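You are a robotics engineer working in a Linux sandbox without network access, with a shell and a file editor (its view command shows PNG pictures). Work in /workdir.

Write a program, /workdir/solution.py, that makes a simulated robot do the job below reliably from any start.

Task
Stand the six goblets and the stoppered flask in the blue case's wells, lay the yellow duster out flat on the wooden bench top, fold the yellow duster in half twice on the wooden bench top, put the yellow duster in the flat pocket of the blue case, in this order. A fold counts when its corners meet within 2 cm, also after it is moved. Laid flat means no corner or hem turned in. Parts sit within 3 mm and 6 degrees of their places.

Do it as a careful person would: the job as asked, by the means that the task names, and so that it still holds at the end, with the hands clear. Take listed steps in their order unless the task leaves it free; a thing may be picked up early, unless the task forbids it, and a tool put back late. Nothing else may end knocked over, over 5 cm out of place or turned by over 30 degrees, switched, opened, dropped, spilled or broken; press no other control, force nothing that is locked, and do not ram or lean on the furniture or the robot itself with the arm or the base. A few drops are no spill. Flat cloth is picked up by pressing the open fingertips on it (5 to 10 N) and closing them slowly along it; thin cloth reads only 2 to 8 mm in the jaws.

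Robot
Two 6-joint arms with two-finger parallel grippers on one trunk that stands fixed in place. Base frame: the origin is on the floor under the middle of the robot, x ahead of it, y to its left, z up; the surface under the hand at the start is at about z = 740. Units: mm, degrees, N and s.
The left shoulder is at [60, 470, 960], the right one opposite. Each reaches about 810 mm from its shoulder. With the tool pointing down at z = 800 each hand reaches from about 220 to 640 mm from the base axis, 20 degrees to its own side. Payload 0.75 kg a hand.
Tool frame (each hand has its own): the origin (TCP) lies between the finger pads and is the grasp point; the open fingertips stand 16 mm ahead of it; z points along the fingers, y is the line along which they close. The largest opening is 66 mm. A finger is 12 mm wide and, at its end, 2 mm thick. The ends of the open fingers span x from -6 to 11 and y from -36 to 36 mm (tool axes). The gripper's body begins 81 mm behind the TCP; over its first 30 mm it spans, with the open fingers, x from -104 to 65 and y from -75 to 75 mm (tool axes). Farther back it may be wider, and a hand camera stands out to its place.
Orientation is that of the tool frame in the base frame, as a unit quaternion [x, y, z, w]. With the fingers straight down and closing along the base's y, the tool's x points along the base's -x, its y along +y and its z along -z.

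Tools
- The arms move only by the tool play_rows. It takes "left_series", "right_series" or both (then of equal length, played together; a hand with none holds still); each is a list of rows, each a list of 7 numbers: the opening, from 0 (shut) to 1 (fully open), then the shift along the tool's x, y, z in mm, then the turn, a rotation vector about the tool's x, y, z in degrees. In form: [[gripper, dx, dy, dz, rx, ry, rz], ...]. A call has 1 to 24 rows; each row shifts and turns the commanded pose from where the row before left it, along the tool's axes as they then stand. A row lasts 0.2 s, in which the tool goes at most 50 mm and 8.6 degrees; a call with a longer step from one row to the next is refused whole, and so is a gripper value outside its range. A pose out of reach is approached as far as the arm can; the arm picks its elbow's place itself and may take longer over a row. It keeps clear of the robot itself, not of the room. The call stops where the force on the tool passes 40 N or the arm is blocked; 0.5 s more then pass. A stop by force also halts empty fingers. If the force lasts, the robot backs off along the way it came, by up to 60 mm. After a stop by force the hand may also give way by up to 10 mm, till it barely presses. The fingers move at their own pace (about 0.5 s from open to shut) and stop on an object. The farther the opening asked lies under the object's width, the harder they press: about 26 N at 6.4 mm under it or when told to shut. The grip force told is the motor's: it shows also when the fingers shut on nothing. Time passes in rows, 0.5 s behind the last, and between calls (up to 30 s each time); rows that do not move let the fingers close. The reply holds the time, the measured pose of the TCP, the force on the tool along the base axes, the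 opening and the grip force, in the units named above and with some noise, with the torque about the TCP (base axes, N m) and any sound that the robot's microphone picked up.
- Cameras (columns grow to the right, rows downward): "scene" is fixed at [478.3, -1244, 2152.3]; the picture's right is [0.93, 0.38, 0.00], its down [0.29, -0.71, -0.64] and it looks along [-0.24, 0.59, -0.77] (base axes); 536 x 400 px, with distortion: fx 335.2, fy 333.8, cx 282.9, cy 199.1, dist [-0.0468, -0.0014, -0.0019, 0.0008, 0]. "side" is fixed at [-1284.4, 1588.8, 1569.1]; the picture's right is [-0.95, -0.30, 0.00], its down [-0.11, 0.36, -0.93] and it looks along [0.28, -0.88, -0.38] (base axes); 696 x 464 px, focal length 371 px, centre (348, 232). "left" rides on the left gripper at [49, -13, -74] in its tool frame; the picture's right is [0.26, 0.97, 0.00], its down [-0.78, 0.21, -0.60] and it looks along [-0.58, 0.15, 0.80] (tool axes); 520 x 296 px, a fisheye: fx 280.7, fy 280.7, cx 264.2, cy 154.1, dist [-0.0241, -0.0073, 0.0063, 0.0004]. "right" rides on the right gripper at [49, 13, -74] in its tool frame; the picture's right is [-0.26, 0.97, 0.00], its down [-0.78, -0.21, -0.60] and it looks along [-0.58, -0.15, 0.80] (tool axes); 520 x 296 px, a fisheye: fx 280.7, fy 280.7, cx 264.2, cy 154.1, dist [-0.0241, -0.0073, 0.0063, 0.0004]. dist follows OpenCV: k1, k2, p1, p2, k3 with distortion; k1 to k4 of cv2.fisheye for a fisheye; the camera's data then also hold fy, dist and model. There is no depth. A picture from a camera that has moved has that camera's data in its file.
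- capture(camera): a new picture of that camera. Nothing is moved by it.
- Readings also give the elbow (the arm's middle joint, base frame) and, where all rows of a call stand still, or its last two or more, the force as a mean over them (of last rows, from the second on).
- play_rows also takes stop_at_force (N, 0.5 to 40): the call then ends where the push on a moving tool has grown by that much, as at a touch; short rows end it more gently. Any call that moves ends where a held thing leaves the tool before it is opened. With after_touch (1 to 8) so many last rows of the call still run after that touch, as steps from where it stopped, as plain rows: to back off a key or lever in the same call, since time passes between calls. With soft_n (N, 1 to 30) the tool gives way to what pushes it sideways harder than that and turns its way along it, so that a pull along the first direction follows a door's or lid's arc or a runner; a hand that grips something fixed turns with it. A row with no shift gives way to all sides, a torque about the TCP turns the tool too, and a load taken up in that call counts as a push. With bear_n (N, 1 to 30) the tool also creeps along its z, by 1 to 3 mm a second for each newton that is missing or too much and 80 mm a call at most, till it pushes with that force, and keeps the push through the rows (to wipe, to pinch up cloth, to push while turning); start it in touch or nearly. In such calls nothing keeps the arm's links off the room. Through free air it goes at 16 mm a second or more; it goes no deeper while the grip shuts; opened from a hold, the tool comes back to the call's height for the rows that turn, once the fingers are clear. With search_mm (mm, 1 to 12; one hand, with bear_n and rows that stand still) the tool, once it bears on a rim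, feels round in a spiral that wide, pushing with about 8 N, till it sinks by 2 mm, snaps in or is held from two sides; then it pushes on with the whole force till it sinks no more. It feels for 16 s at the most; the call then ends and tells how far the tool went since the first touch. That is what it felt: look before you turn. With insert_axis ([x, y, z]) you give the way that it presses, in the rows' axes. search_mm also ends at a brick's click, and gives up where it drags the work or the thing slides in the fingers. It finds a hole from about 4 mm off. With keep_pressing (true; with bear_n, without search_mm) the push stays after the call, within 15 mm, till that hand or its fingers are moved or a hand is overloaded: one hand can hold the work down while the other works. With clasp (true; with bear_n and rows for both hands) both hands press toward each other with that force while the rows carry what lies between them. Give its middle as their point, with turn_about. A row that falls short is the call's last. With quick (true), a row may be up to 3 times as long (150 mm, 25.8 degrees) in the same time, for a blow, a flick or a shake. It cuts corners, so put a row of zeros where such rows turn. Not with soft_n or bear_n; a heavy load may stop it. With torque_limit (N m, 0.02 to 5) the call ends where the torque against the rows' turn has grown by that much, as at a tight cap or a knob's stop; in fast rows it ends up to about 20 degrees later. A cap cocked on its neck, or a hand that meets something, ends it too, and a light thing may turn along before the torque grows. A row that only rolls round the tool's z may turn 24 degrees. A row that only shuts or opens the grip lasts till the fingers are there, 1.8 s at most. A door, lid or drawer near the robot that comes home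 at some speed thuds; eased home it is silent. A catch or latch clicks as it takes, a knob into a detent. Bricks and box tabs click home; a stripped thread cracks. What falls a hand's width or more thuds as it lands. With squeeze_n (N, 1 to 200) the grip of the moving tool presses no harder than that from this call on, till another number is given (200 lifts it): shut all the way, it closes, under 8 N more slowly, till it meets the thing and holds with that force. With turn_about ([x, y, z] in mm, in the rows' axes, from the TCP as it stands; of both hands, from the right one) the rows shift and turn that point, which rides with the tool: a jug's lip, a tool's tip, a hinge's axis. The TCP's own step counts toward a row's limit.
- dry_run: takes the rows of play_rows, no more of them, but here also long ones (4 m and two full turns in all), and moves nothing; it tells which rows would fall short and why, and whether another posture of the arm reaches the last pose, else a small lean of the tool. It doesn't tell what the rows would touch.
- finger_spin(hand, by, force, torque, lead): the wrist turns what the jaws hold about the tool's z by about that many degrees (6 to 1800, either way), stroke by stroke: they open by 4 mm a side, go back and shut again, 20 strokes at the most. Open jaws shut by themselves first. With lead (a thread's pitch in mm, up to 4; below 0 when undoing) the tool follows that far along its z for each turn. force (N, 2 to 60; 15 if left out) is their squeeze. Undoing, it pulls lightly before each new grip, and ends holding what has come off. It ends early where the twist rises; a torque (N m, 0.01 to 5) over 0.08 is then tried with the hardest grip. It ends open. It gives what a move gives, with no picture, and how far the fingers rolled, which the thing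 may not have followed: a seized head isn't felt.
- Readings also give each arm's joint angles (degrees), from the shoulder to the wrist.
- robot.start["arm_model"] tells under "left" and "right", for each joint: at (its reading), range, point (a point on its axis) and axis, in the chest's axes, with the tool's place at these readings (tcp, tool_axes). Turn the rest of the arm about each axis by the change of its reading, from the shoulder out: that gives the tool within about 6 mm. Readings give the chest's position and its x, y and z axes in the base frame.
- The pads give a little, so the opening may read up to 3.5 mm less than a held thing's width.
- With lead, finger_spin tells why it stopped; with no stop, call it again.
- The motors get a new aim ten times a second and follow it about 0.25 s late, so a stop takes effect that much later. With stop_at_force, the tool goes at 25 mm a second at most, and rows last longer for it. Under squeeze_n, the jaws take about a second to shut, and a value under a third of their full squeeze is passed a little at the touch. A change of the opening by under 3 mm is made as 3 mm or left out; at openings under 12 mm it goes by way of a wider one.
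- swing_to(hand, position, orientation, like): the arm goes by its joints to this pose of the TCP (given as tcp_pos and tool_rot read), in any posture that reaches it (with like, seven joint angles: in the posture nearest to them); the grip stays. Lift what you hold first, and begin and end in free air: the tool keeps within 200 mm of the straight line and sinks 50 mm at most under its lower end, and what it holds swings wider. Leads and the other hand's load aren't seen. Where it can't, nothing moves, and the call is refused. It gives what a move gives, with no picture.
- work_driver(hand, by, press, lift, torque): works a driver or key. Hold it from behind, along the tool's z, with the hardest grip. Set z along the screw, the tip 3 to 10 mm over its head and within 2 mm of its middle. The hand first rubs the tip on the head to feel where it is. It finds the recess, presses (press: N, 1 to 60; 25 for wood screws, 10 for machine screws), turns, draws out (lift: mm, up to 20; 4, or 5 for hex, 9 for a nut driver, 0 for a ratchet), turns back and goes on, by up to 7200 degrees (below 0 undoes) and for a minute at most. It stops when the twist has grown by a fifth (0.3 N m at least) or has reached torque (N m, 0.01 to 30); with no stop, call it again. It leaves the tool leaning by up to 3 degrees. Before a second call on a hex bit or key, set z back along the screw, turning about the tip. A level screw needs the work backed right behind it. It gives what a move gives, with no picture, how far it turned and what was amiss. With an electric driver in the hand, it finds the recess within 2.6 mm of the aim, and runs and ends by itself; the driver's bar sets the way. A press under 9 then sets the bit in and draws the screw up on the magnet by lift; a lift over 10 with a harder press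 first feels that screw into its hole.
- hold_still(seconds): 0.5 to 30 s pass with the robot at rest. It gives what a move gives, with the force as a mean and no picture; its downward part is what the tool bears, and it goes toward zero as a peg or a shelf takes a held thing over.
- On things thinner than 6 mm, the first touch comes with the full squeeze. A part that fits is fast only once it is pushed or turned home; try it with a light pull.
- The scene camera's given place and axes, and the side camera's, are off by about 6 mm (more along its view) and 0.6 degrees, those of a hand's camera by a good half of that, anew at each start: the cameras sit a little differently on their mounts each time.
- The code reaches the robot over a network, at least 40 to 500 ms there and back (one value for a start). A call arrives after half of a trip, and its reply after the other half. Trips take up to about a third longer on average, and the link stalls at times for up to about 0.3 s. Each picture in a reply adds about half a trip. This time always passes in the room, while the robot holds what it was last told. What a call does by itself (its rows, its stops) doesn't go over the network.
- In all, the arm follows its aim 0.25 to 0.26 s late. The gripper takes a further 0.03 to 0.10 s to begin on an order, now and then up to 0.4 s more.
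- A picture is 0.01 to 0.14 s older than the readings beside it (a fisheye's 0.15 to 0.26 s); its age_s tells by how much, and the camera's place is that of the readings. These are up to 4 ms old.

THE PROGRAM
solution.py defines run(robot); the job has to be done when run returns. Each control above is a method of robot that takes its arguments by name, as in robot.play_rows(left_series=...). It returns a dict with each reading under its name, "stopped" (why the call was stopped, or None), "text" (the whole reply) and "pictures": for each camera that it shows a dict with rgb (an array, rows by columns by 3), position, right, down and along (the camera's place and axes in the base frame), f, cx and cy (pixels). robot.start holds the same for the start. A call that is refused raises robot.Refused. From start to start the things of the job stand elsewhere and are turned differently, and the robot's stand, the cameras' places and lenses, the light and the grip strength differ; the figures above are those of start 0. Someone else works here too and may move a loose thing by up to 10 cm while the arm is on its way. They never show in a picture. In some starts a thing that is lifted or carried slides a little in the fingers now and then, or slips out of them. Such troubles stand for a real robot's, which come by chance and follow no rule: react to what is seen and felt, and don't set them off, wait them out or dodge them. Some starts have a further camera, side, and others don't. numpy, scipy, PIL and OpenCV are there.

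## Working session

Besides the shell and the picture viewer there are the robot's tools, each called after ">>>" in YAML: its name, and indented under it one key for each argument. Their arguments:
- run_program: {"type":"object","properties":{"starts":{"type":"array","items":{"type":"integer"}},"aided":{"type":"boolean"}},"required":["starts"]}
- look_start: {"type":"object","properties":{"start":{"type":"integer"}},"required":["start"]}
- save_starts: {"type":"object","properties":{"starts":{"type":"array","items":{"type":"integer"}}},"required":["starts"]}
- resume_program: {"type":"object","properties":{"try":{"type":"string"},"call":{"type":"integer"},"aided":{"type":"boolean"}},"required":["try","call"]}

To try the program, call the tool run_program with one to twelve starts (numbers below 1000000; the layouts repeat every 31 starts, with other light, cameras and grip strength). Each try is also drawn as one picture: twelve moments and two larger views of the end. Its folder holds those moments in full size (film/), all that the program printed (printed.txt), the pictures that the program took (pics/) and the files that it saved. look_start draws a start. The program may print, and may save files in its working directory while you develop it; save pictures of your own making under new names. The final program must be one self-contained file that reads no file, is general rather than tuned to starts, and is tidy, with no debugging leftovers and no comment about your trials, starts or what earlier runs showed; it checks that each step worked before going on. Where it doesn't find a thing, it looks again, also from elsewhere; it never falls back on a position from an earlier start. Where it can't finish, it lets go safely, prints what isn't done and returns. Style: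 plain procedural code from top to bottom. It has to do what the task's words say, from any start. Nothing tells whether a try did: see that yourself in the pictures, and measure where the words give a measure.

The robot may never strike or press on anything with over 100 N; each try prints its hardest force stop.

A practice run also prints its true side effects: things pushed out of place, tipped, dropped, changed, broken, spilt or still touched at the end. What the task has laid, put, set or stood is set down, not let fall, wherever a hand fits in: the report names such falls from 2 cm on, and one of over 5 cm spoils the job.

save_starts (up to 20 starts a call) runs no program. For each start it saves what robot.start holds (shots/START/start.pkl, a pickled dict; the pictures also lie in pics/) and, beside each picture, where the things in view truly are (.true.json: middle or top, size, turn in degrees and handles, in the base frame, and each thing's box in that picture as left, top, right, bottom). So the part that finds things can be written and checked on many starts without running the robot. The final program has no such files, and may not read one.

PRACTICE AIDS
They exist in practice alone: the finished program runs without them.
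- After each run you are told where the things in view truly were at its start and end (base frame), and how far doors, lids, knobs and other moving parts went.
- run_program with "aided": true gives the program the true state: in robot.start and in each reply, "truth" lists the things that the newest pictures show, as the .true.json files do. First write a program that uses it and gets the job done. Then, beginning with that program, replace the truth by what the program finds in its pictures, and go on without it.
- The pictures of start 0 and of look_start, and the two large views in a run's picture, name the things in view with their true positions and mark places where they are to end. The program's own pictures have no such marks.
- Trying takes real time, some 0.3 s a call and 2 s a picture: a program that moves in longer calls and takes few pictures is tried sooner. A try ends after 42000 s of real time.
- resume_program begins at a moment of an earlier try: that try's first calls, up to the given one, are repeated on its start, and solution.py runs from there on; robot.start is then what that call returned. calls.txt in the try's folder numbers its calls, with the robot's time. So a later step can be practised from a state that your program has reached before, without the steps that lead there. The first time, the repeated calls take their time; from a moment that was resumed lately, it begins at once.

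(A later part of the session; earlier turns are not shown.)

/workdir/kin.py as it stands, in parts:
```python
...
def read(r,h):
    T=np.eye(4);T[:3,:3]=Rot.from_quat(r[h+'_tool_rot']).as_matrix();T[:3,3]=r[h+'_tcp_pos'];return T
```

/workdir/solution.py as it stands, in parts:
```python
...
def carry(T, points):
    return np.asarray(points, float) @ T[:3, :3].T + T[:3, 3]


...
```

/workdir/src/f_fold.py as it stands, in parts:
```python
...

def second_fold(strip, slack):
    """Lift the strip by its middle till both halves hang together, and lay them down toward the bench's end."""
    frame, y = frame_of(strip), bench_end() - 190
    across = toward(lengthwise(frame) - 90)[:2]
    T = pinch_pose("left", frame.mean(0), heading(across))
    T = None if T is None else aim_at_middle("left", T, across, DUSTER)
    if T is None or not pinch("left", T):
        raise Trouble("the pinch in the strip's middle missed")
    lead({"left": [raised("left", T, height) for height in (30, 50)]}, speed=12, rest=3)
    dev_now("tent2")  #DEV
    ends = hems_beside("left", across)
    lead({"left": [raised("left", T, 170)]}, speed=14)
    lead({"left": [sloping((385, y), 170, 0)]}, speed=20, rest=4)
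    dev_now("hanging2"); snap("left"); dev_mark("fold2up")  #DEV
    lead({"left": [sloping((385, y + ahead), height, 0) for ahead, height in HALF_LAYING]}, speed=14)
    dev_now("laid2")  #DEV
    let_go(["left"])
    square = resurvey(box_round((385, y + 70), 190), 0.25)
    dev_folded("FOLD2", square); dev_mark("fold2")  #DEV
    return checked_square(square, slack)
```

```bash
cd /workdir
python3 - <<'E'
import re
old=open('v/src_080/f_fold.py').read(); new=open('src/f_fold.py').read()
new=new[:new.index('def second_fold')]+old[old.index('def second_fold'):]
open('src/f_fold.py','w').write(new)
E
diff v/src_080/f_pack.py src/f_pack.py | grep -c . ; cp src/f_pack.py v/f_pack_crease.py; cp v/src_080/f_pack.py src/f_pack.py; diff <(sed -n '/^def see_to_duster/,$p' v/f_pack_crease.py) <(sed -n '/^def see_to_duster/,$p' src/f_pack.py); cat src/e_cloth.py
```

```text
37
17c17
<             carry_to_pocket(second_fold(first_fold(shape, slack), slack))
---
>             carry_to_pocket(second_fold(first_fold(shape, slack), slack), slack)


# ---------------------------------------------------------------- handling the duster

DUSTER = 278.0                   # length of its sides
PINCH_OPENING = 36.0
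POCKET_MIDDLE = np.array([-60.5, 0.0, POCKET])       # in the case's frame
POCKET_SIZE = np.array([181.0, 192.0])


def tip_of(hand):
    return carry(tool(hand), FINGERTIP)


def yaw_of(hand):
    return heading(tool(hand)[:2, 1]) - 90


def nearest_yaw(hand, spot, pleat):
    """Of the two yaws that make a pleat along `pleat`, the one that twists the wrist less."""
    ahead = bearing(hand, spot)
    return ahead + wrapped(2 * (pleat - ahead)) / 2


def tool_at(tip, yaw, tilt, roll=0.0):
    R = aimed(yaw, tilt) @ turn(2, roll)
    return pose(np.asarray(tip) - R @ FINGERTIP, R)


def rolled(T, angle):
    return None if T is None else T @ pose((0, 0, 0), turn(2, angle))


def stance(T):
    """A pose as the fingertips' place, its yaw, its tilt and its roll."""
    tilt = np.degrees(np.arccos(np.clip(-T[2, 2], -1, 1)))
    yaw = heading(T[:, 2]) if tilt > 20 else heading(T[:, 1]) - 90
    return np.r_[carry(T, FINGERTIP), wrapped(yaw), tilt, heading(aimed(yaw, tilt).T @ T[:3, 0])]


def wheel(A, B):
    """Poses from A to B with the fingertips going straight, while yaw, tilt and roll each change evenly."""
    return [tool_at(s[:3], *s[3:]) for s in np.linspace(stance(A), stance(B), 25)[1:]]


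def tips_at(hand, spot, height, yaw, tilt=0.0):
    """The pose with the fingertips `height` over a spot of the bench, tilted as far as the reach needs."""
    for t in np.arange(tilt, 91, 2.0):
        T = tool_at((spot[0], spot[1], BENCH + height), yaw, t)
        if reachable(hand, T) and reachable(hand, shifted(T, 8 * toward(bearing(hand, spot)))):
            return T
    return None


def leaning(hand, spot, height, yaw):
    """As tips_at, but leaning away from the shoulder whatever the yaw."""
    ahead = bearing(hand, spot)
    for lean in np.arange(0, 91, 2.0):
        T = tool_at((spot[0], spot[1], BENCH + height), ahead, lean, ahead - yaw)
        if reachable(hand, T) and reachable(hand, shifted(T, 8 * toward(ahead))):
            return T
    return None


def held_at(hand, spot, height, yaw, tilt=34.0):
    """The pose for holding cloth over a spot: at `height`, or as much higher as the case needs.

    The right hand is tilted by at least `tilt`, which keeps its bracket from the left hand."""
    ahead = bearing(hand, spot)
    if hand == "right":
        slack = np.interp(length(np.asarray(spot) - shoulder(hand)[:2]), (660, 750), (28, 3)) * np.interp(height, (420, 600), (1, 0))
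        yaw = np.clip(yaw, ahead - slack, ahead + slack)
    for more in range(0, 150, 5):
        T = tips_at(hand, spot, height + more, yaw, tilt) if hand == "right" else leaning(hand, spot, height + more, yaw)
        if T is not None and clearance(hand, T, 0) > 9:
            return T
    return None


def board_side():
    """How far to the left the board reaches."""
    return float(carry(WORLD["board"], [[-165, 107, 0], [165, 107, 0]])[:, 1].max())


def holds_cloth(hand):
    return ARM[hand]["grip"] == 0 and ARM[hand]["width"] > 0.7


def lead(tracks, speed=20.0, **options):
    """Lead the hands through their lists of poses in one smooth move, and check that they keep their hold."""
    paths, poses = {hand: [] for hand in tracks}, {hand: tool(hand) for hand in tracks}
    holders = [hand for hand in ARM if holds_cloth(hand)]
    for goals in zip(*tracks.values()):
        goals = dict(zip(tracks, goals))
        if any(T is None or true_joints(hand, T, USUAL) is None for hand, T in goals.items()):
            raise Trouble("the duster is out of reach")
        n = max(len(line(poses[hand], T, speed)) for hand, T in goals.items())
        for hand, T in goals.items():
            q = paths[hand][-1] if paths[hand] else ARM[hand]["q"]
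            paths[hand] += (joint_path(hand, line(poses[hand], T, n=n), q)
                            or list(np.linspace(q, true_joints(hand, T, q), n + 1)[1:]))
        poses = goals
    why = follow(paths, **options)
    if holders and (why or not all(map(holds_cloth, holders))):
        raise Trouble(why or "the duster slipped out")


def pocket_places(points):
    """Places as they lie from the pocket's middle, along the case's axes."""
    return (points - carry(WORLD["case"], POCKET_MIDDLE)[:2]) @ WORLD["case"][:2, :2]


def pinch_pose(hand, spot, yaw, tilt=0.0):
    """The pose for a pinch, on the bench or in the pocket, if the arm reaches it and keeps clear there."""
    packed = np.all(np.abs(pocket_places(spot)) < POCKET_SIZE / 2)
    T = tips_at(hand, spot, POCKET + 8 - BENCH if packed else 4, yaw, tilt)
    if T is None or T[2, 2] > -0.7 or clearance(hand, shifted(T, (4 if packed else -4) * UP), PINCH_OPENING) < 7:
        return None
    return T


def downward(T, force):
    return dict(bear_n=force, insert_axis=(T[:3, :3].T @ -UP).tolist())


def press_on(hand, T):
    """Set the open fingertips on the cloth and keep them pressing there."""
    far = length(tool(hand)[:2, 3] - T[:2, 3]) > 60
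    if (far and go(hand, raised(hand, T, np.clip(tool(hand)[2, 3] - T[2, 3], 60, 170)), grip=PINCH_OPENING)
            or go(hand, raised(hand, T, 40), grip=PINCH_OPENING) or move(hand, T, speed=14)):
        raise Trouble("the way to the duster is not free")
    play({hand: still_rows(hand, 6)}, keep_pressing=True, **downward(T, 6))
    dev_print("pinch", hand, carry(T, FINGERTIP).round(), "yaw", round(yaw_of(hand)), "tilt", round(np.degrees(np.arccos(-T[2, 2]))), "down", gap(tool(hand), T).round(1), ARM[hand]["force"])  #DEV


def gather(hand, T):
    """Close the pressing fingertips along the cloth and lift a little. Tells whether they hold it."""
    for _ in range(3):
        widths = np.r_[np.arange(ARM[hand]["width"] - 4, 0, -4), 0, 0, 0]
        if not play({hand: [[w / FULL, 0.05 * (-1) ** k, 0, 0, 0, 0, 0] for k, w in enumerate(widths)]}, **downward(T, 6)):
            break
    ARM[hand]["grip"] = 0.0
    move(hand, raised(hand, T, 14), speed=12)
    anchor(hand)
    dev_print(" width", ARM[hand]["width"])  #DEV
    return holds_cloth(hand)


def pinch(hand, T):
    press_on(hand, T)
    return gather(hand, T)


def let_go(hands, rise=70.0):
    for hand in hands:
        ARM[hand]["grip"] = 30.0
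    play({hand: still_rows(hand, 2) for hand in hands})
    lead({hand: [raised(hand, tool(hand), rise)] for hand in hands}, speed=18)


def drag(spot, shift, swivel=0.0, opening=56.0, across=False, back=0.0):
    """Press the left fingertips on the cloth and draw it along the bench, turning it by `swivel`, and then `back` from the robot."""
    yaw = nearest_yaw("left", spot, (90 if across else heading(shift)) - swivel / 2)
    T, end = pinch_pose("left", spot, yaw), pinch_pose("left", spot + shift, yaw + swivel)
    if T is None or end is None:
        return False
    go("left", raised("left", T, 45), grip=opening)
    move("left", T, speed=14)
    press = downward(T, 3)
    trace("left", [T] * 5 + line(T, end, n=int(min(max(length(shift) / 10, abs(swivel) / 4) + 1, 17))), rest=1, **press)
    dev_print("drag", np.round(spot), np.round(shift), round(swivel), "miss", gap(tool("left"), end).round(1), ARM["left"]["force"])  #DEV
    miss = gap(end, tool("left")) * (1, 1, 0, 0, 0, 1)
    if length(miss[:2]) > 5:
        trace("left", line(tool("left"), nudged(tool("left"), 0.7 * miss), n=3), rest=1, **press)
        dev_print(" then", gap(tool("left"), end).round(1), ARM["left"]["force"])  #DEV
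    if back:
        trace("left", line(tool("left"), shifted(tool("left"), (back, 0, 0)), n=int(back / 10) + 1), rest=1, **press)
    move("left", raised("left", tool("left"), 45), speed=16)
    anchor("left")
    return True


def slide(shape, shift, swivel):
    """Shift and turn the flat duster, pulling it where it follows by itself."""
    middle, way = shape["middle"], unit(shift)
    aside = np.clip(107 ** 2 * np.radians(swivel) / max(length(shift), 1), -85, 85) * np.array([way[1], -way[0]])
    for ahead, share in product((135, 110, 85, 65, 45, 25, 0), (1, 0.6, 0.2)):
        arm = ahead * way + share * aside
        moved = shift + turn(2, swivel)[:2, :2] @ arm - arm
        if (depth_in(shape, middle + arm) > 36 and min(0, moved[0]) + (middle + arm)[0] > BENCH_EDGE + 25
                and drag(middle + arm, moved, swivel)):
            return


def stretch():
    """Draw the left hand outward till the cloth between the hands is taut; returns the span."""
    for _ in range(3):
        before = tip_of("left")
        outward = unit((before - tip_of("right")) * [1, 1, 0])
        play({"left": still_rows("left", 16)}, bear_n=2, insert_axis=(tool("left")[:3, :3].T @ outward).tolist())
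        dev_print("stretch", (tip_of("left") - before).round(1), "span", round(length(tip_of("left") - tip_of("right"))), [(ARM[h]["width"], ARM[h]["force"]) for h in ARM])  #DEV
        if length(tip_of("left") - before) < 25:
            break
    span = length(tip_of("left") - tip_of("right"))
    lead({"left": [shifted(tool("left"), -12 * outward)]})
    anchor("left")
    return span


def clamp(hand):
    ARM[hand]["grip"] = 0.0
    play({hand: [[width / FULL, 0, 0, 0, 0, 0, 0] for width in (54, 42, 30, 18, 6, 0, 0) if width < ARM[hand]["width"]]})
    return holds_cloth(hand)


def free_middle():
    """The middle of the free part of the bench."""
    return np.array([420.0, board_side() + 225])


def point_down(hand):
    """Bring a hand, however its wrist is turned, to its own side of the free bench with the fingers slanting down."""
    spot = (320, board_side() + 30) if hand == "right" else (350, board_side() + 330)
    goal = held_at(hand, spot, 400, -90 * SIDE[hand])
    for _ in range(3):
        anchor(hand)
        if not follow({hand: joint_path(hand, wheel(tool(hand), goal)) or joint_line(hand, true_joints(hand, goal, USUAL))}):
            return


def withdraw(hand):
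    """Open a hand wherever it is, and take it up and aside."""
    set_grip(hand, 40 if tip_of(hand)[2] < RIM + 30 else FULL)
    if tool(hand)[2, 2] > 0:
        point_down(hand)
    elif tip_of(hand)[2] < 950:
        go(hand, raised(hand, tool(hand), 960 - tip_of(hand)[2]))
    park(hand)


def put_duster_down():
    """Whichever hand holds the duster lowers it onto the bench; both hands go clear."""
    holder = next((hand for hand in ARM if holds_cloth(hand)), "left")
    withdraw(OTHER[holder])
    x, y, z = tip_of(holder)
    if holds_cloth(holder) and (z > BENCH + 45 or y < board_side() or x < BENCH_EDGE + 30):
        if z < BENCH + 330:
            go(holder, raised(holder, tool(holder), BENCH + 330 - z))
        point_down(holder)
        stations = ((360, 250, 360), (420, 240, 200), (520, 220, 40)) if holder == "left" else ((290, 100, 360), (320, 90, 180), (370, 60, 50))
        for x, y, height in stations:
            go(holder, held_at(holder, (x, board_side() + y), height, -75 * SIDE[holder]))
    withdraw(holder)
```

```bash
cd /workdir && cat src/f_flat.py; grep -n "STOPPED\|NOT CLEAR\|MISHAP" runs/080_start24/log.txt runs/080_start2/log.txt | cut -c1-230 | sed 's/runs.080_//; s/log.txt//'
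```

```text
# ---------------------------------------------------------------- laying the duster out

# Where the hanging duster's lowest corner is to be for each hand to reach it from below.
CORNER_PLACE = {"left": np.array([380.0, -15.0, 1095.0]), "right": np.array([380.0, 80.0, 1110.0])}
FULL_DROP = 275.0                # of the lowest corner under the hand, at least, when that holds the opposite one
INSET = np.array([64.0, 32.0])   # of a pinch along and from a hem: nearer to the corner, its crease would curl that

# How far the hands are ahead of the lower hem, and how high, while hanging cloth comes to lie on the bench.
LAYING = np.array([(0, 258), (37, 226), (86, 188), (158, 122), (218, 58), (242, 30), (290, 22)])


def take_heap(shape, attempt):
    """Pinch the cloth well inside the place that stands out farthest; after a miss, nearer to its middle."""
    for count in range(4):
        way = shape["outline"][np.argmax(np.linalg.norm(shape["outline"] - shape["middle"], axis=1))] - shape["middle"]
        best = shape["middle"] + max(length(way) - 80 - 20 * count, 0) * unit(way)
        spots = map_points(np.argwhere(shape["patch"])[::53])
        spots = spots[np.argsort([length(spot - best) + 4 * max(26 - depth_in(shape, spot), 0) for spot in spots])]
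        poses = (pinch_pose("left", spot, nearest_yaw("left", spot, heading(way) + twist + 45 * attempt + 70 * count))
                 for spot, twist in product(spots[spots[:, 0] > BENCH_EDGE + 22], (0, 45, 90)))
        T = next((T for T in poses if T is not None), None)
        if T is None:
            raise Trouble("the duster lies out of reach")
        if pinch("left", T):
            return
        let_go(["left"])
        shape = find_duster()
    raise Trouble("the pinches missed")


def swing_paths(hand, T, q):
    """Paths that bring this hand from T, under the other one, to its side with the cloth between them; or None."""
    other, apart = OTHER[hand], tip_of(OTHER[hand]) - carry(T, FINGERTIP)
    span, y = length(apart) - 20, board_side() + 30
    lower = wheel(T, held_at(hand, (320, y) if hand == "right" else (350, y + span), 400, -90 * SIDE[hand]))
    yaws = (-50, np.interp(span, (200, 300), (0, -90))) if other == "left" else (60, 90)
    roll, upper = stance(tool(other))[5] if other == "right" else 0, []
    for P, k in zip(lower, np.linspace(0, 1, len(lower) + 1)[1:]):
        tip = carry(P, FINGERTIP) + span * unit((1 - k) * unit(apart) + k * SIDE[other] * np.array([0.1, 1, 0]))
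        held = held_at(other, tip[:2], min(tip[2], tip_of(other)[2]) - BENCH, np.interp(k, (0, 1), yaws))
        upper.append(rolled(held, (1 - k) * roll))
    paths = {hand: joint_path(hand, lower, q), other: None if any(P is None for P in upper) else joint_path(other, upper)}
    return None if None in paths.values() else paths


def facing(hand, hold, normal, asides, tilts):
    """Poses that come at a place of hanging cloth from below with a finger on each face, and how awkward each is."""
    for aside, tilt in product(asides, tilts):
        yaw = bearing(hand, hold) - SIDE[hand] * aside
        x, y, z = aimed(yaw, tilt).T @ normal
        for roll in {wrapped(2 * heading((y, -x))) / 2 + flip for flip in (0, 180, -180)}:
            if abs(roll) < 125:
                yield 40 * abs(z) - tilt / 2 + abs(roll) / 4 + abs(aside - 50) / 5, tool_at(hold, yaw, tilt, roll)


def corner_grips(hand, tip, hems):
    hold = tip + 28 * unit(unit(hems[0] + hems[1]) + 0.7 * UP)
    return [(cost, T, FULL) for cost, T in facing(hand, hold, unit(np.cross(*hems)), (40, 50, 60), range(150, 99, -10))]


def leeway(T, opening, sheet):
    """By how much fingers that come to T miss the cloth, with the part at their tips between them and the rest outside."""
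    x, y, z = np.moveaxis(carry(inverse(T), sheet.reshape(-1, 3)).reshape(sheet.shape) - FINGERTIP, -1, 0)
    own = np.abs(HEM - HEM[(x * x + y * y / 4 + z * z).min(0).argmin()]) < 45
    beside = np.maximum(np.maximum(0.44 * z - 6 - x, x - 6 + 0.25 * z), z)
    room = np.where(own, opening / 2 - np.abs(y), np.abs(y) - opening / 2 - np.clip(2 - 0.38 * z, 2, 27))
    return min(np.maximum(room, beside).min(), 18 - np.hypot(x, z + 10)[:, own].min(), 14)


def hem_grips(hand, tip, outlines, top):
    """Grips on one hem of the hanging duster, a hand's width from its lowest corner."""
    fits, grips = fit_cone(outlines, tip, top), []
    sheets = fits[:, None] + np.arange(0, 61, 12)[:, None, None] * unit(top - fits)[:, None]
    for k in np.flatnonzero((np.abs(HEM) > 65) & (np.abs(HEM) < 115)):
        hem, up = fits[0], unit(top - fits[0, k])
        normal, seen = unit(np.cross(hem[k + 1] - hem[k - 1], up)), min(backing(hem[k], outlines, tip), 3)
        for aside in (-6, 0, 6) if seen > 1 else ():
            poses = facing(hand, hem[k] + 27 * up + aside * normal, normal, (25, 40, 55, 70), range(160, 109, -10))
            for (cost, T), opening in product(poses, (36, 52)):
                room = np.mean([leeway(T, opening, sheet) for sheet in sheets])
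                if room > 2:
                    grips.append((cost / 8 - room - 3 * seen + abs(abs(HEM[k]) - 95) / 8, T, opening))
    return grips


def clamp_plan(hand, grips):
    """For the best of these grips that the arm can make: its opening, the way there, and the swing after it."""
    for _, T, opening in sorted(grips, key=lambda grip: grip[0]):
        before = shifted(T, -100 * T[:3, 2])
        path = joint_path(hand, wheel(tool(hand), before) + line(before, T, 14))
        if path and min(q[4] for q in path) > 15 and clearance(hand, before, FULL) > 20:
            swing = swing_paths(hand, T, path[-1])
            if swing:
                dev_print("clamp", hand, stance(T).round(), "cost", round(_, 1), "of", round(min(g[0] for g in grips), 1), "opening", opening); DEV["grip"] = T, opening  #DEV
                return opening, path, swing
    return None


def take_lowest(hand, by_corner, by_hem=False):
    """With the duster hanging from the other hand, clamp its lowest corner or a hem beside it, and bring the hands level.

    Tells whether the clamp is on a hem."""
    other, place = OTHER[hand], CORNER_PLACE[hand]
    top = place + (325 if by_corner else 260) * UP
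    lead({other: [raised(other, tool(other), max(BENCH + 380 - tip_of(other)[2], 0))]}, speed=28)
    for attempt in range(5):
        top[2], twist = min(top[2], 1440), (0, 30, -30)[attempt % 3]
        poses = (held_at(other, top[:2], top[2] - BENCH - lower, -50 * SIDE[other] + twist) for lower in range(0, 120, 15))
        T = next((T for T in poses if T is not None), None)
        lead({other: [rolled(T, 2 * twist if other == "right" else 0)]}, speed=25, rest=8)
        corner = lowest_corner(hand, tip_of(other), place[2], FULL_DROP if by_corner and attempt < 3 else 60)
        if not corner:
            top[2] += 40 * (-1) ** attempt
            continue
        tip, hems, outlines = corner
        by_hem = by_hem and attempt < 3
        plan = clamp_plan(hand, hem_grips(hand, tip, outlines, tip_of(other)) if by_hem else corner_grips(hand, tip, hems))
        if not plan:
            top += np.clip(place - tip, -60, 60)
            continue
        opening, way, swing = plan
        set_grip(hand, opening)
        if not follow({hand: way}, rest=2) and clamp(hand):
            dev_print("clamped", ARM[hand]["width"], "span", round(length(tip_of(other) - tip_of(hand))), "corners in tool", sorted(carry(inverse(tool(hand)), dev_now()).round().tolist(), key=length)[:2])  #DEV
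            if follow(swing) or not all(map(holds_cloth, ARM)):
                raise Trouble("the hands could not be brought level")
            return by_hem
        set_grip(hand, opening)
        follow({hand: way[::-1]})
    raise Trouble("the hanging duster's lowest corner was missed")


def trailing_corner(shape):
    """The right angle that fits the draped duster's near end: misfit, heading of its hem toward the right hand, and tip."""
    points = shape["outline"][~shape["doubtful"] & (shape["outline"][:, 0] > BENCH_EDGE + 6)]
    points, fits = points[np.linalg.norm(points - points[np.argmin(points @ toward(-15)[:2])], axis=1) < 110], []
    for angle in range(-93, -20, 3):
        local = points @ turn(2, angle)[:2, :2]
        fits.append(((local - local.min(0)).min(1).mean(), angle, turn(2, angle)[:2, :2] @ local.min(0)))
    return min(fits, key=lambda fit: fit[0])


def take_third_corner(span):
    """The duster hangs doubled between opposite corners: draw it onto the bench over the near edge, and move the left
    hand to the upper of the two corners that trail. Tells whether it holds there."""
    y = board_side() + 45
    stations = [(200, 300, 225, 300), (200, 150, 225, 150), (300, 135, 330, 125), (400, 60, 490, 45)]
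    lead({"right": [held_at("right", (x, y), height, 85) for x, height, _, _ in stations],
          "left": [held_at("left", (far, y + np.sqrt((span - 12) ** 2 - (far - x) ** 2)), height, -90) for x, _, far, height in stations]}, speed=22)
    dev_now("draped")  #DEV
    let_go(["left"], rise=110)
    for inset in (INSET, INSET + 14):
        shape = shape_from(glance(box_round((BENCH_EDGE + 80, y + 200), 170), twist=45))
        dev_shape(shape, None, "glance")  #DEV
        if shape is None or shape["doubtful"].mean() > 0.9:
            return False
        misfit, angle, tip = trailing_corner(shape)
        dev_print("apex", tip.round(), angle, "slack", round(misfit, 1)); dev_report("")  #DEV
        spot = tip + turn(2, angle)[:2, :2] @ inset
        poses = (pinch_pose("left", spot, angle + off, tilt) for off, tilt in product((0, -7, 7, 14), (0, 8, 14, 20)))
        T = next((T for T in poses if T is not None and hands_apart("left", T) > 16), None)
        dev_print("third", spot.round(), T is not None and stance(T).round(), round(depth_in(shape, spot)))  #DEV
        if misfit > 5 or T is None or depth_in(shape, spot) < 22 or spot[0] < BENCH_EDGE + 25:
            return False
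        if pinch("left", T):
            return True
        let_go(["left"], rise=110)
    return False


def held_line(span, x, height, aside=0.0):
    y = board_side() + np.interp(x, (300, 550), (55, 42)) + aside
    return {"right": held_at("right", (x, y), height, 88, 34 if span < 225 else 10),
            "left": held_at("left", (x, y + span), height, -90)}


def sweep(stations, span, speed=20.0):
    """Lead the held hem through stations (x, height, and perhaps a shift to the left) in one smooth move."""
    lines = [held_line(span, *station) for station in stations]
    lead({hand: [poses[hand] for poses in lines] for hand in ARM}, speed)


def hang():
    """Lift the duster clear of the bench with both hands and draw it taut; returns the span."""
    span = length(tip_of("left") - tip_of("right")) - 15
    sweep([(340, 200), (340, 330)], span)
    return stretch()


def lay_flat():
    """Hang the duster by the two held corners and draw it down flat toward the robot."""
    span = length(tip_of("left") - tip_of("right"))
    start = next((x for x in range(540, 400, -4) if all(held_line(span, x, h)["right"] is not None for h in (300, 258))), 400)
    sweep([(start, 300)], span)
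    play({hand: still_rows(hand, 4) for hand in ARM})
    sweep([(max(start - ahead, 225), height) for ahead, height in LAYING], span)
    let_go(list(ARM))


def spread(shape, attempt):
    """Hand over hand, get hold of two neighbouring corners, and lay the duster out by them.

    Held by a corner and by a hem beside the opposite one, it hangs doubled with a third corner standing out alone."""
    take_heap(shape, attempt)
    take_lowest("right", False)
    for count in range(6):
        let_go(["left"], rise=40)
        park("left")
        dev_mark("corner")  #DEV
        if take_lowest("left", True, by_hem=count != 2):
            if take_third_corner(stretch()) and 0.58 * DUSTER < hang() < 0.9 * DUSTER:
                dev_now("hung")  #DEV
                lay_flat()
                return park("right")
        else:
            let_go(["right"], rise=40)
            park("right")
            take_lowest("right", True)
    raise Trouble("no two neighbouring corners were found")


def sides_of(frame):
    return np.linalg.norm(np.roll(frame, -1, 0) - frame, axis=1)


def dents_of(shape, frame):
    """How far the outline stays short of each corner of its frame."""
    return np.array([np.linalg.norm(shape["outline"] - corner, axis=1).min() for corner in frame])


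def lies_flat(shape, slack=0.0):
    """Whether the outline is a full square, with no corner or hem missing."""
    frame = frame_of(shape)
    hollow = max(cv2.pointPolygonTest(frame.astype(np.float32), tuple(point), True) for point in shape["outline"][::4])
    dev_print("flat?", round(shape["area"]), "sides", sides_of(frame).round(), "dents", dents_of(shape, frame).round(1), "hollow", round(hollow, 1), "doubt", shape["doubtful"].sum())  #DEV
    return (shape["area"] > 0.955 * DUSTER ** 2 - 150 * slack and sides_of(frame).min() > DUSTER - 11 - slack / 2
            and max(dents_of(shape, frame).max(), hollow) < 7.5 + slack)


def full_square(shape):
    """The square of the duster's size that holds its outline and touches most of it: its middle and its axes."""
    points, fits = shape["outline"][::3], []
    for angle in range(90):
        axes = turn(2, angle)[:2, :2]
        local = points @ axes
        for middle in product(*zip(local.min(0) + DUSTER / 2, local.max(0) - DUSTER / 2)):
            inside = DUSTER / 2 - np.abs(local - middle).max(1)
            fits.append((np.exp(-(inside / 3) ** 2).sum() - np.sum(inside < -8), axes @ middle, axes))
    return max(fits, key=lambda fit: fit[0])[1:]


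def tuck_of(shape, count):
    """The middle of the duster's full square, the way from there to the largest part that is tucked under, its depth,
    and how far from the middle it ends."""
    middle, axes = full_square(shape)
    rim = box_round((0, 0), DUSTER) @ axes.T
    lack = np.array([max(-depth_in(shape, middle + point), 0) for point in rim])
    if lack.max() < 7:
        return middle, axes @ toward(90 * count + 45)[:2], 0, 0.68 * DUSTER
    part = (np.linalg.norm(rim - rim[lack.argmax()], axis=1) < 190) & (lack > 0.3 * lack.max())
    folds = shape["outline"][cdist(middle + rim[part], shape["outline"]).argmin(1)] - middle
    way = unit(lack[part] @ (rim[part] - folds))
    dev_print("lack", round(lack.max()), "at", rim[lack.argmax()].round(), "way", round(heading(way)), "ends", round(np.min((2 * folds - rim[part]) @ way)))  #DEV
    return middle, way, lack.max(), np.min((2 * folds - rim[part]) @ way)


def scrape(shape, way, end):
    """Let what is turned in hang over the bench's near edge, and draw it back so that the edge unfolds it."""
    middle, axes = full_square(shape)
    home = np.array([BENCH_EDGE + 12 + np.max((shape["outline"] - middle) @ way), board_side() + 250])
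    for _ in range(4):
        swivel = np.clip(wrapped(180 - heading(way)), -60, 60)
        if abs(swivel) < 20 and middle[0] < home[0] + 45:
            break
        slide(shape, home + (abs(swivel) > 59) * np.array([60, 0]) - middle, swivel)
        shape = survey(box_round(home, 340))
        if shape is None:
            return
        before, (middle, axes) = heading(axes[:, 0]), full_square(shape)
        way = turn(2, swivel + wrapped(4 * (heading(axes[:, 0]) - before - swivel)) / 4)[:2, :2] @ way
    reach, held = DUSTER / 2 * np.abs(way @ axes).sum(), max(end - 82, -100)
    out = reach - held - 28
    back = max(out - np.interp(reach, (0.55 * DUSTER, 0.7 * DUSTER), (30, 100)), 30)     # what then hangs cannot pull the rest down
    spot, edge = middle + held * way, np.array([BENCH_EDGE + 28, np.clip(middle[1], home[1] - 40, home[1] + 120)])
    dev_print("scrape out", round(out), "back", round(back), "held", round(held))  #DEV
    if drag(spot, edge - spot, wrapped(180 - heading(way)), opening=44, back=back):
        dev_now("over the edge")  #DEV
        drag(edge + (back + held + reach / 2, 0), np.array([out - back + 30, 0]))


def iron(shape):
    """Draw the duster along the bench, away from whatever is tucked under, till it lies flat or gets no better."""
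    areas, pulls = [], []
    while shape is not None and shape["area"] > 0.62 * DUSTER ** 2 and not lies_flat(shape, min(0.4 * len(areas), 2)):
        areas.append(shape["area"])
        if len(areas) > 14 or len(areas) > 7 and max(areas[-7:]) < max(areas[:-7]) + 400:
            break
        middle, way, depth, end = tuck_of(shape, len(areas))
        if end > -35 and sum(way @ pulled > 0.75 and areas[-1] < area + 1000 for pulled, area in pulls) > 1:
            scrape(shape, way, end)
            pulls, middle = [], free_middle()
        else:
            stroke = -np.clip(2.2 * depth + 25, 70, 165) * way
            low = (BENCH_EDGE - 10, board_side() + 15) - shape["outline"].min(0)
            high = (680, board_side() + 570) - shape["outline"].max(0)
            shift = np.clip(stroke, low, high)
            if shift @ unit(stroke) < min(0.7 * length(stroke), 70):       # too near the bench's edge or the board
                shift = np.clip(-1.2 * stroke, low, high)
            pulls.append((way, areas[-1]))
            slide(shape, shift, 0)
            middle = middle + shift
        shape = survey(box_round(middle, 340))
        dev_report("ironed")  #DEV
    return shape


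def find_duster():
    """Map the duster wherever it lies on the bench."""
    for offset in ((30, 0), (220, 50), (30, 250), (30, -280)):
        shape = survey(box_round(free_middle() + offset, 380))
        if shape is not None:
            return shape
    raise Trouble("the duster was not found on the bench")
start24/:147:[372 820s] MISHAP its halves came out unequal
start24/:236:[490 1076s] MISHAP the flat duster could not be slid within both hands' reach
start24/:290:[567 1244s] MISHAP the way to the duster is not free
start24/:344:[651 1433s] MISHAP its halves came out unequal
start24/:401:[731 1610s] MISHAP the corners do not meet after the first fold
start24/:475:[1006 2216s] MISHAP no two neighbouring corners were found
start24/:620:[1335 2980s] MISHAP the corners do not meet after the second fold
start2/:87:[300 584s] MISHAP the way to the duster is not free
start2/:159:[678 1313s] MISHAP no two neighbouring corners were found
start2/:234:[987 1932s] MISHAP no two neighbouring corners were found
```

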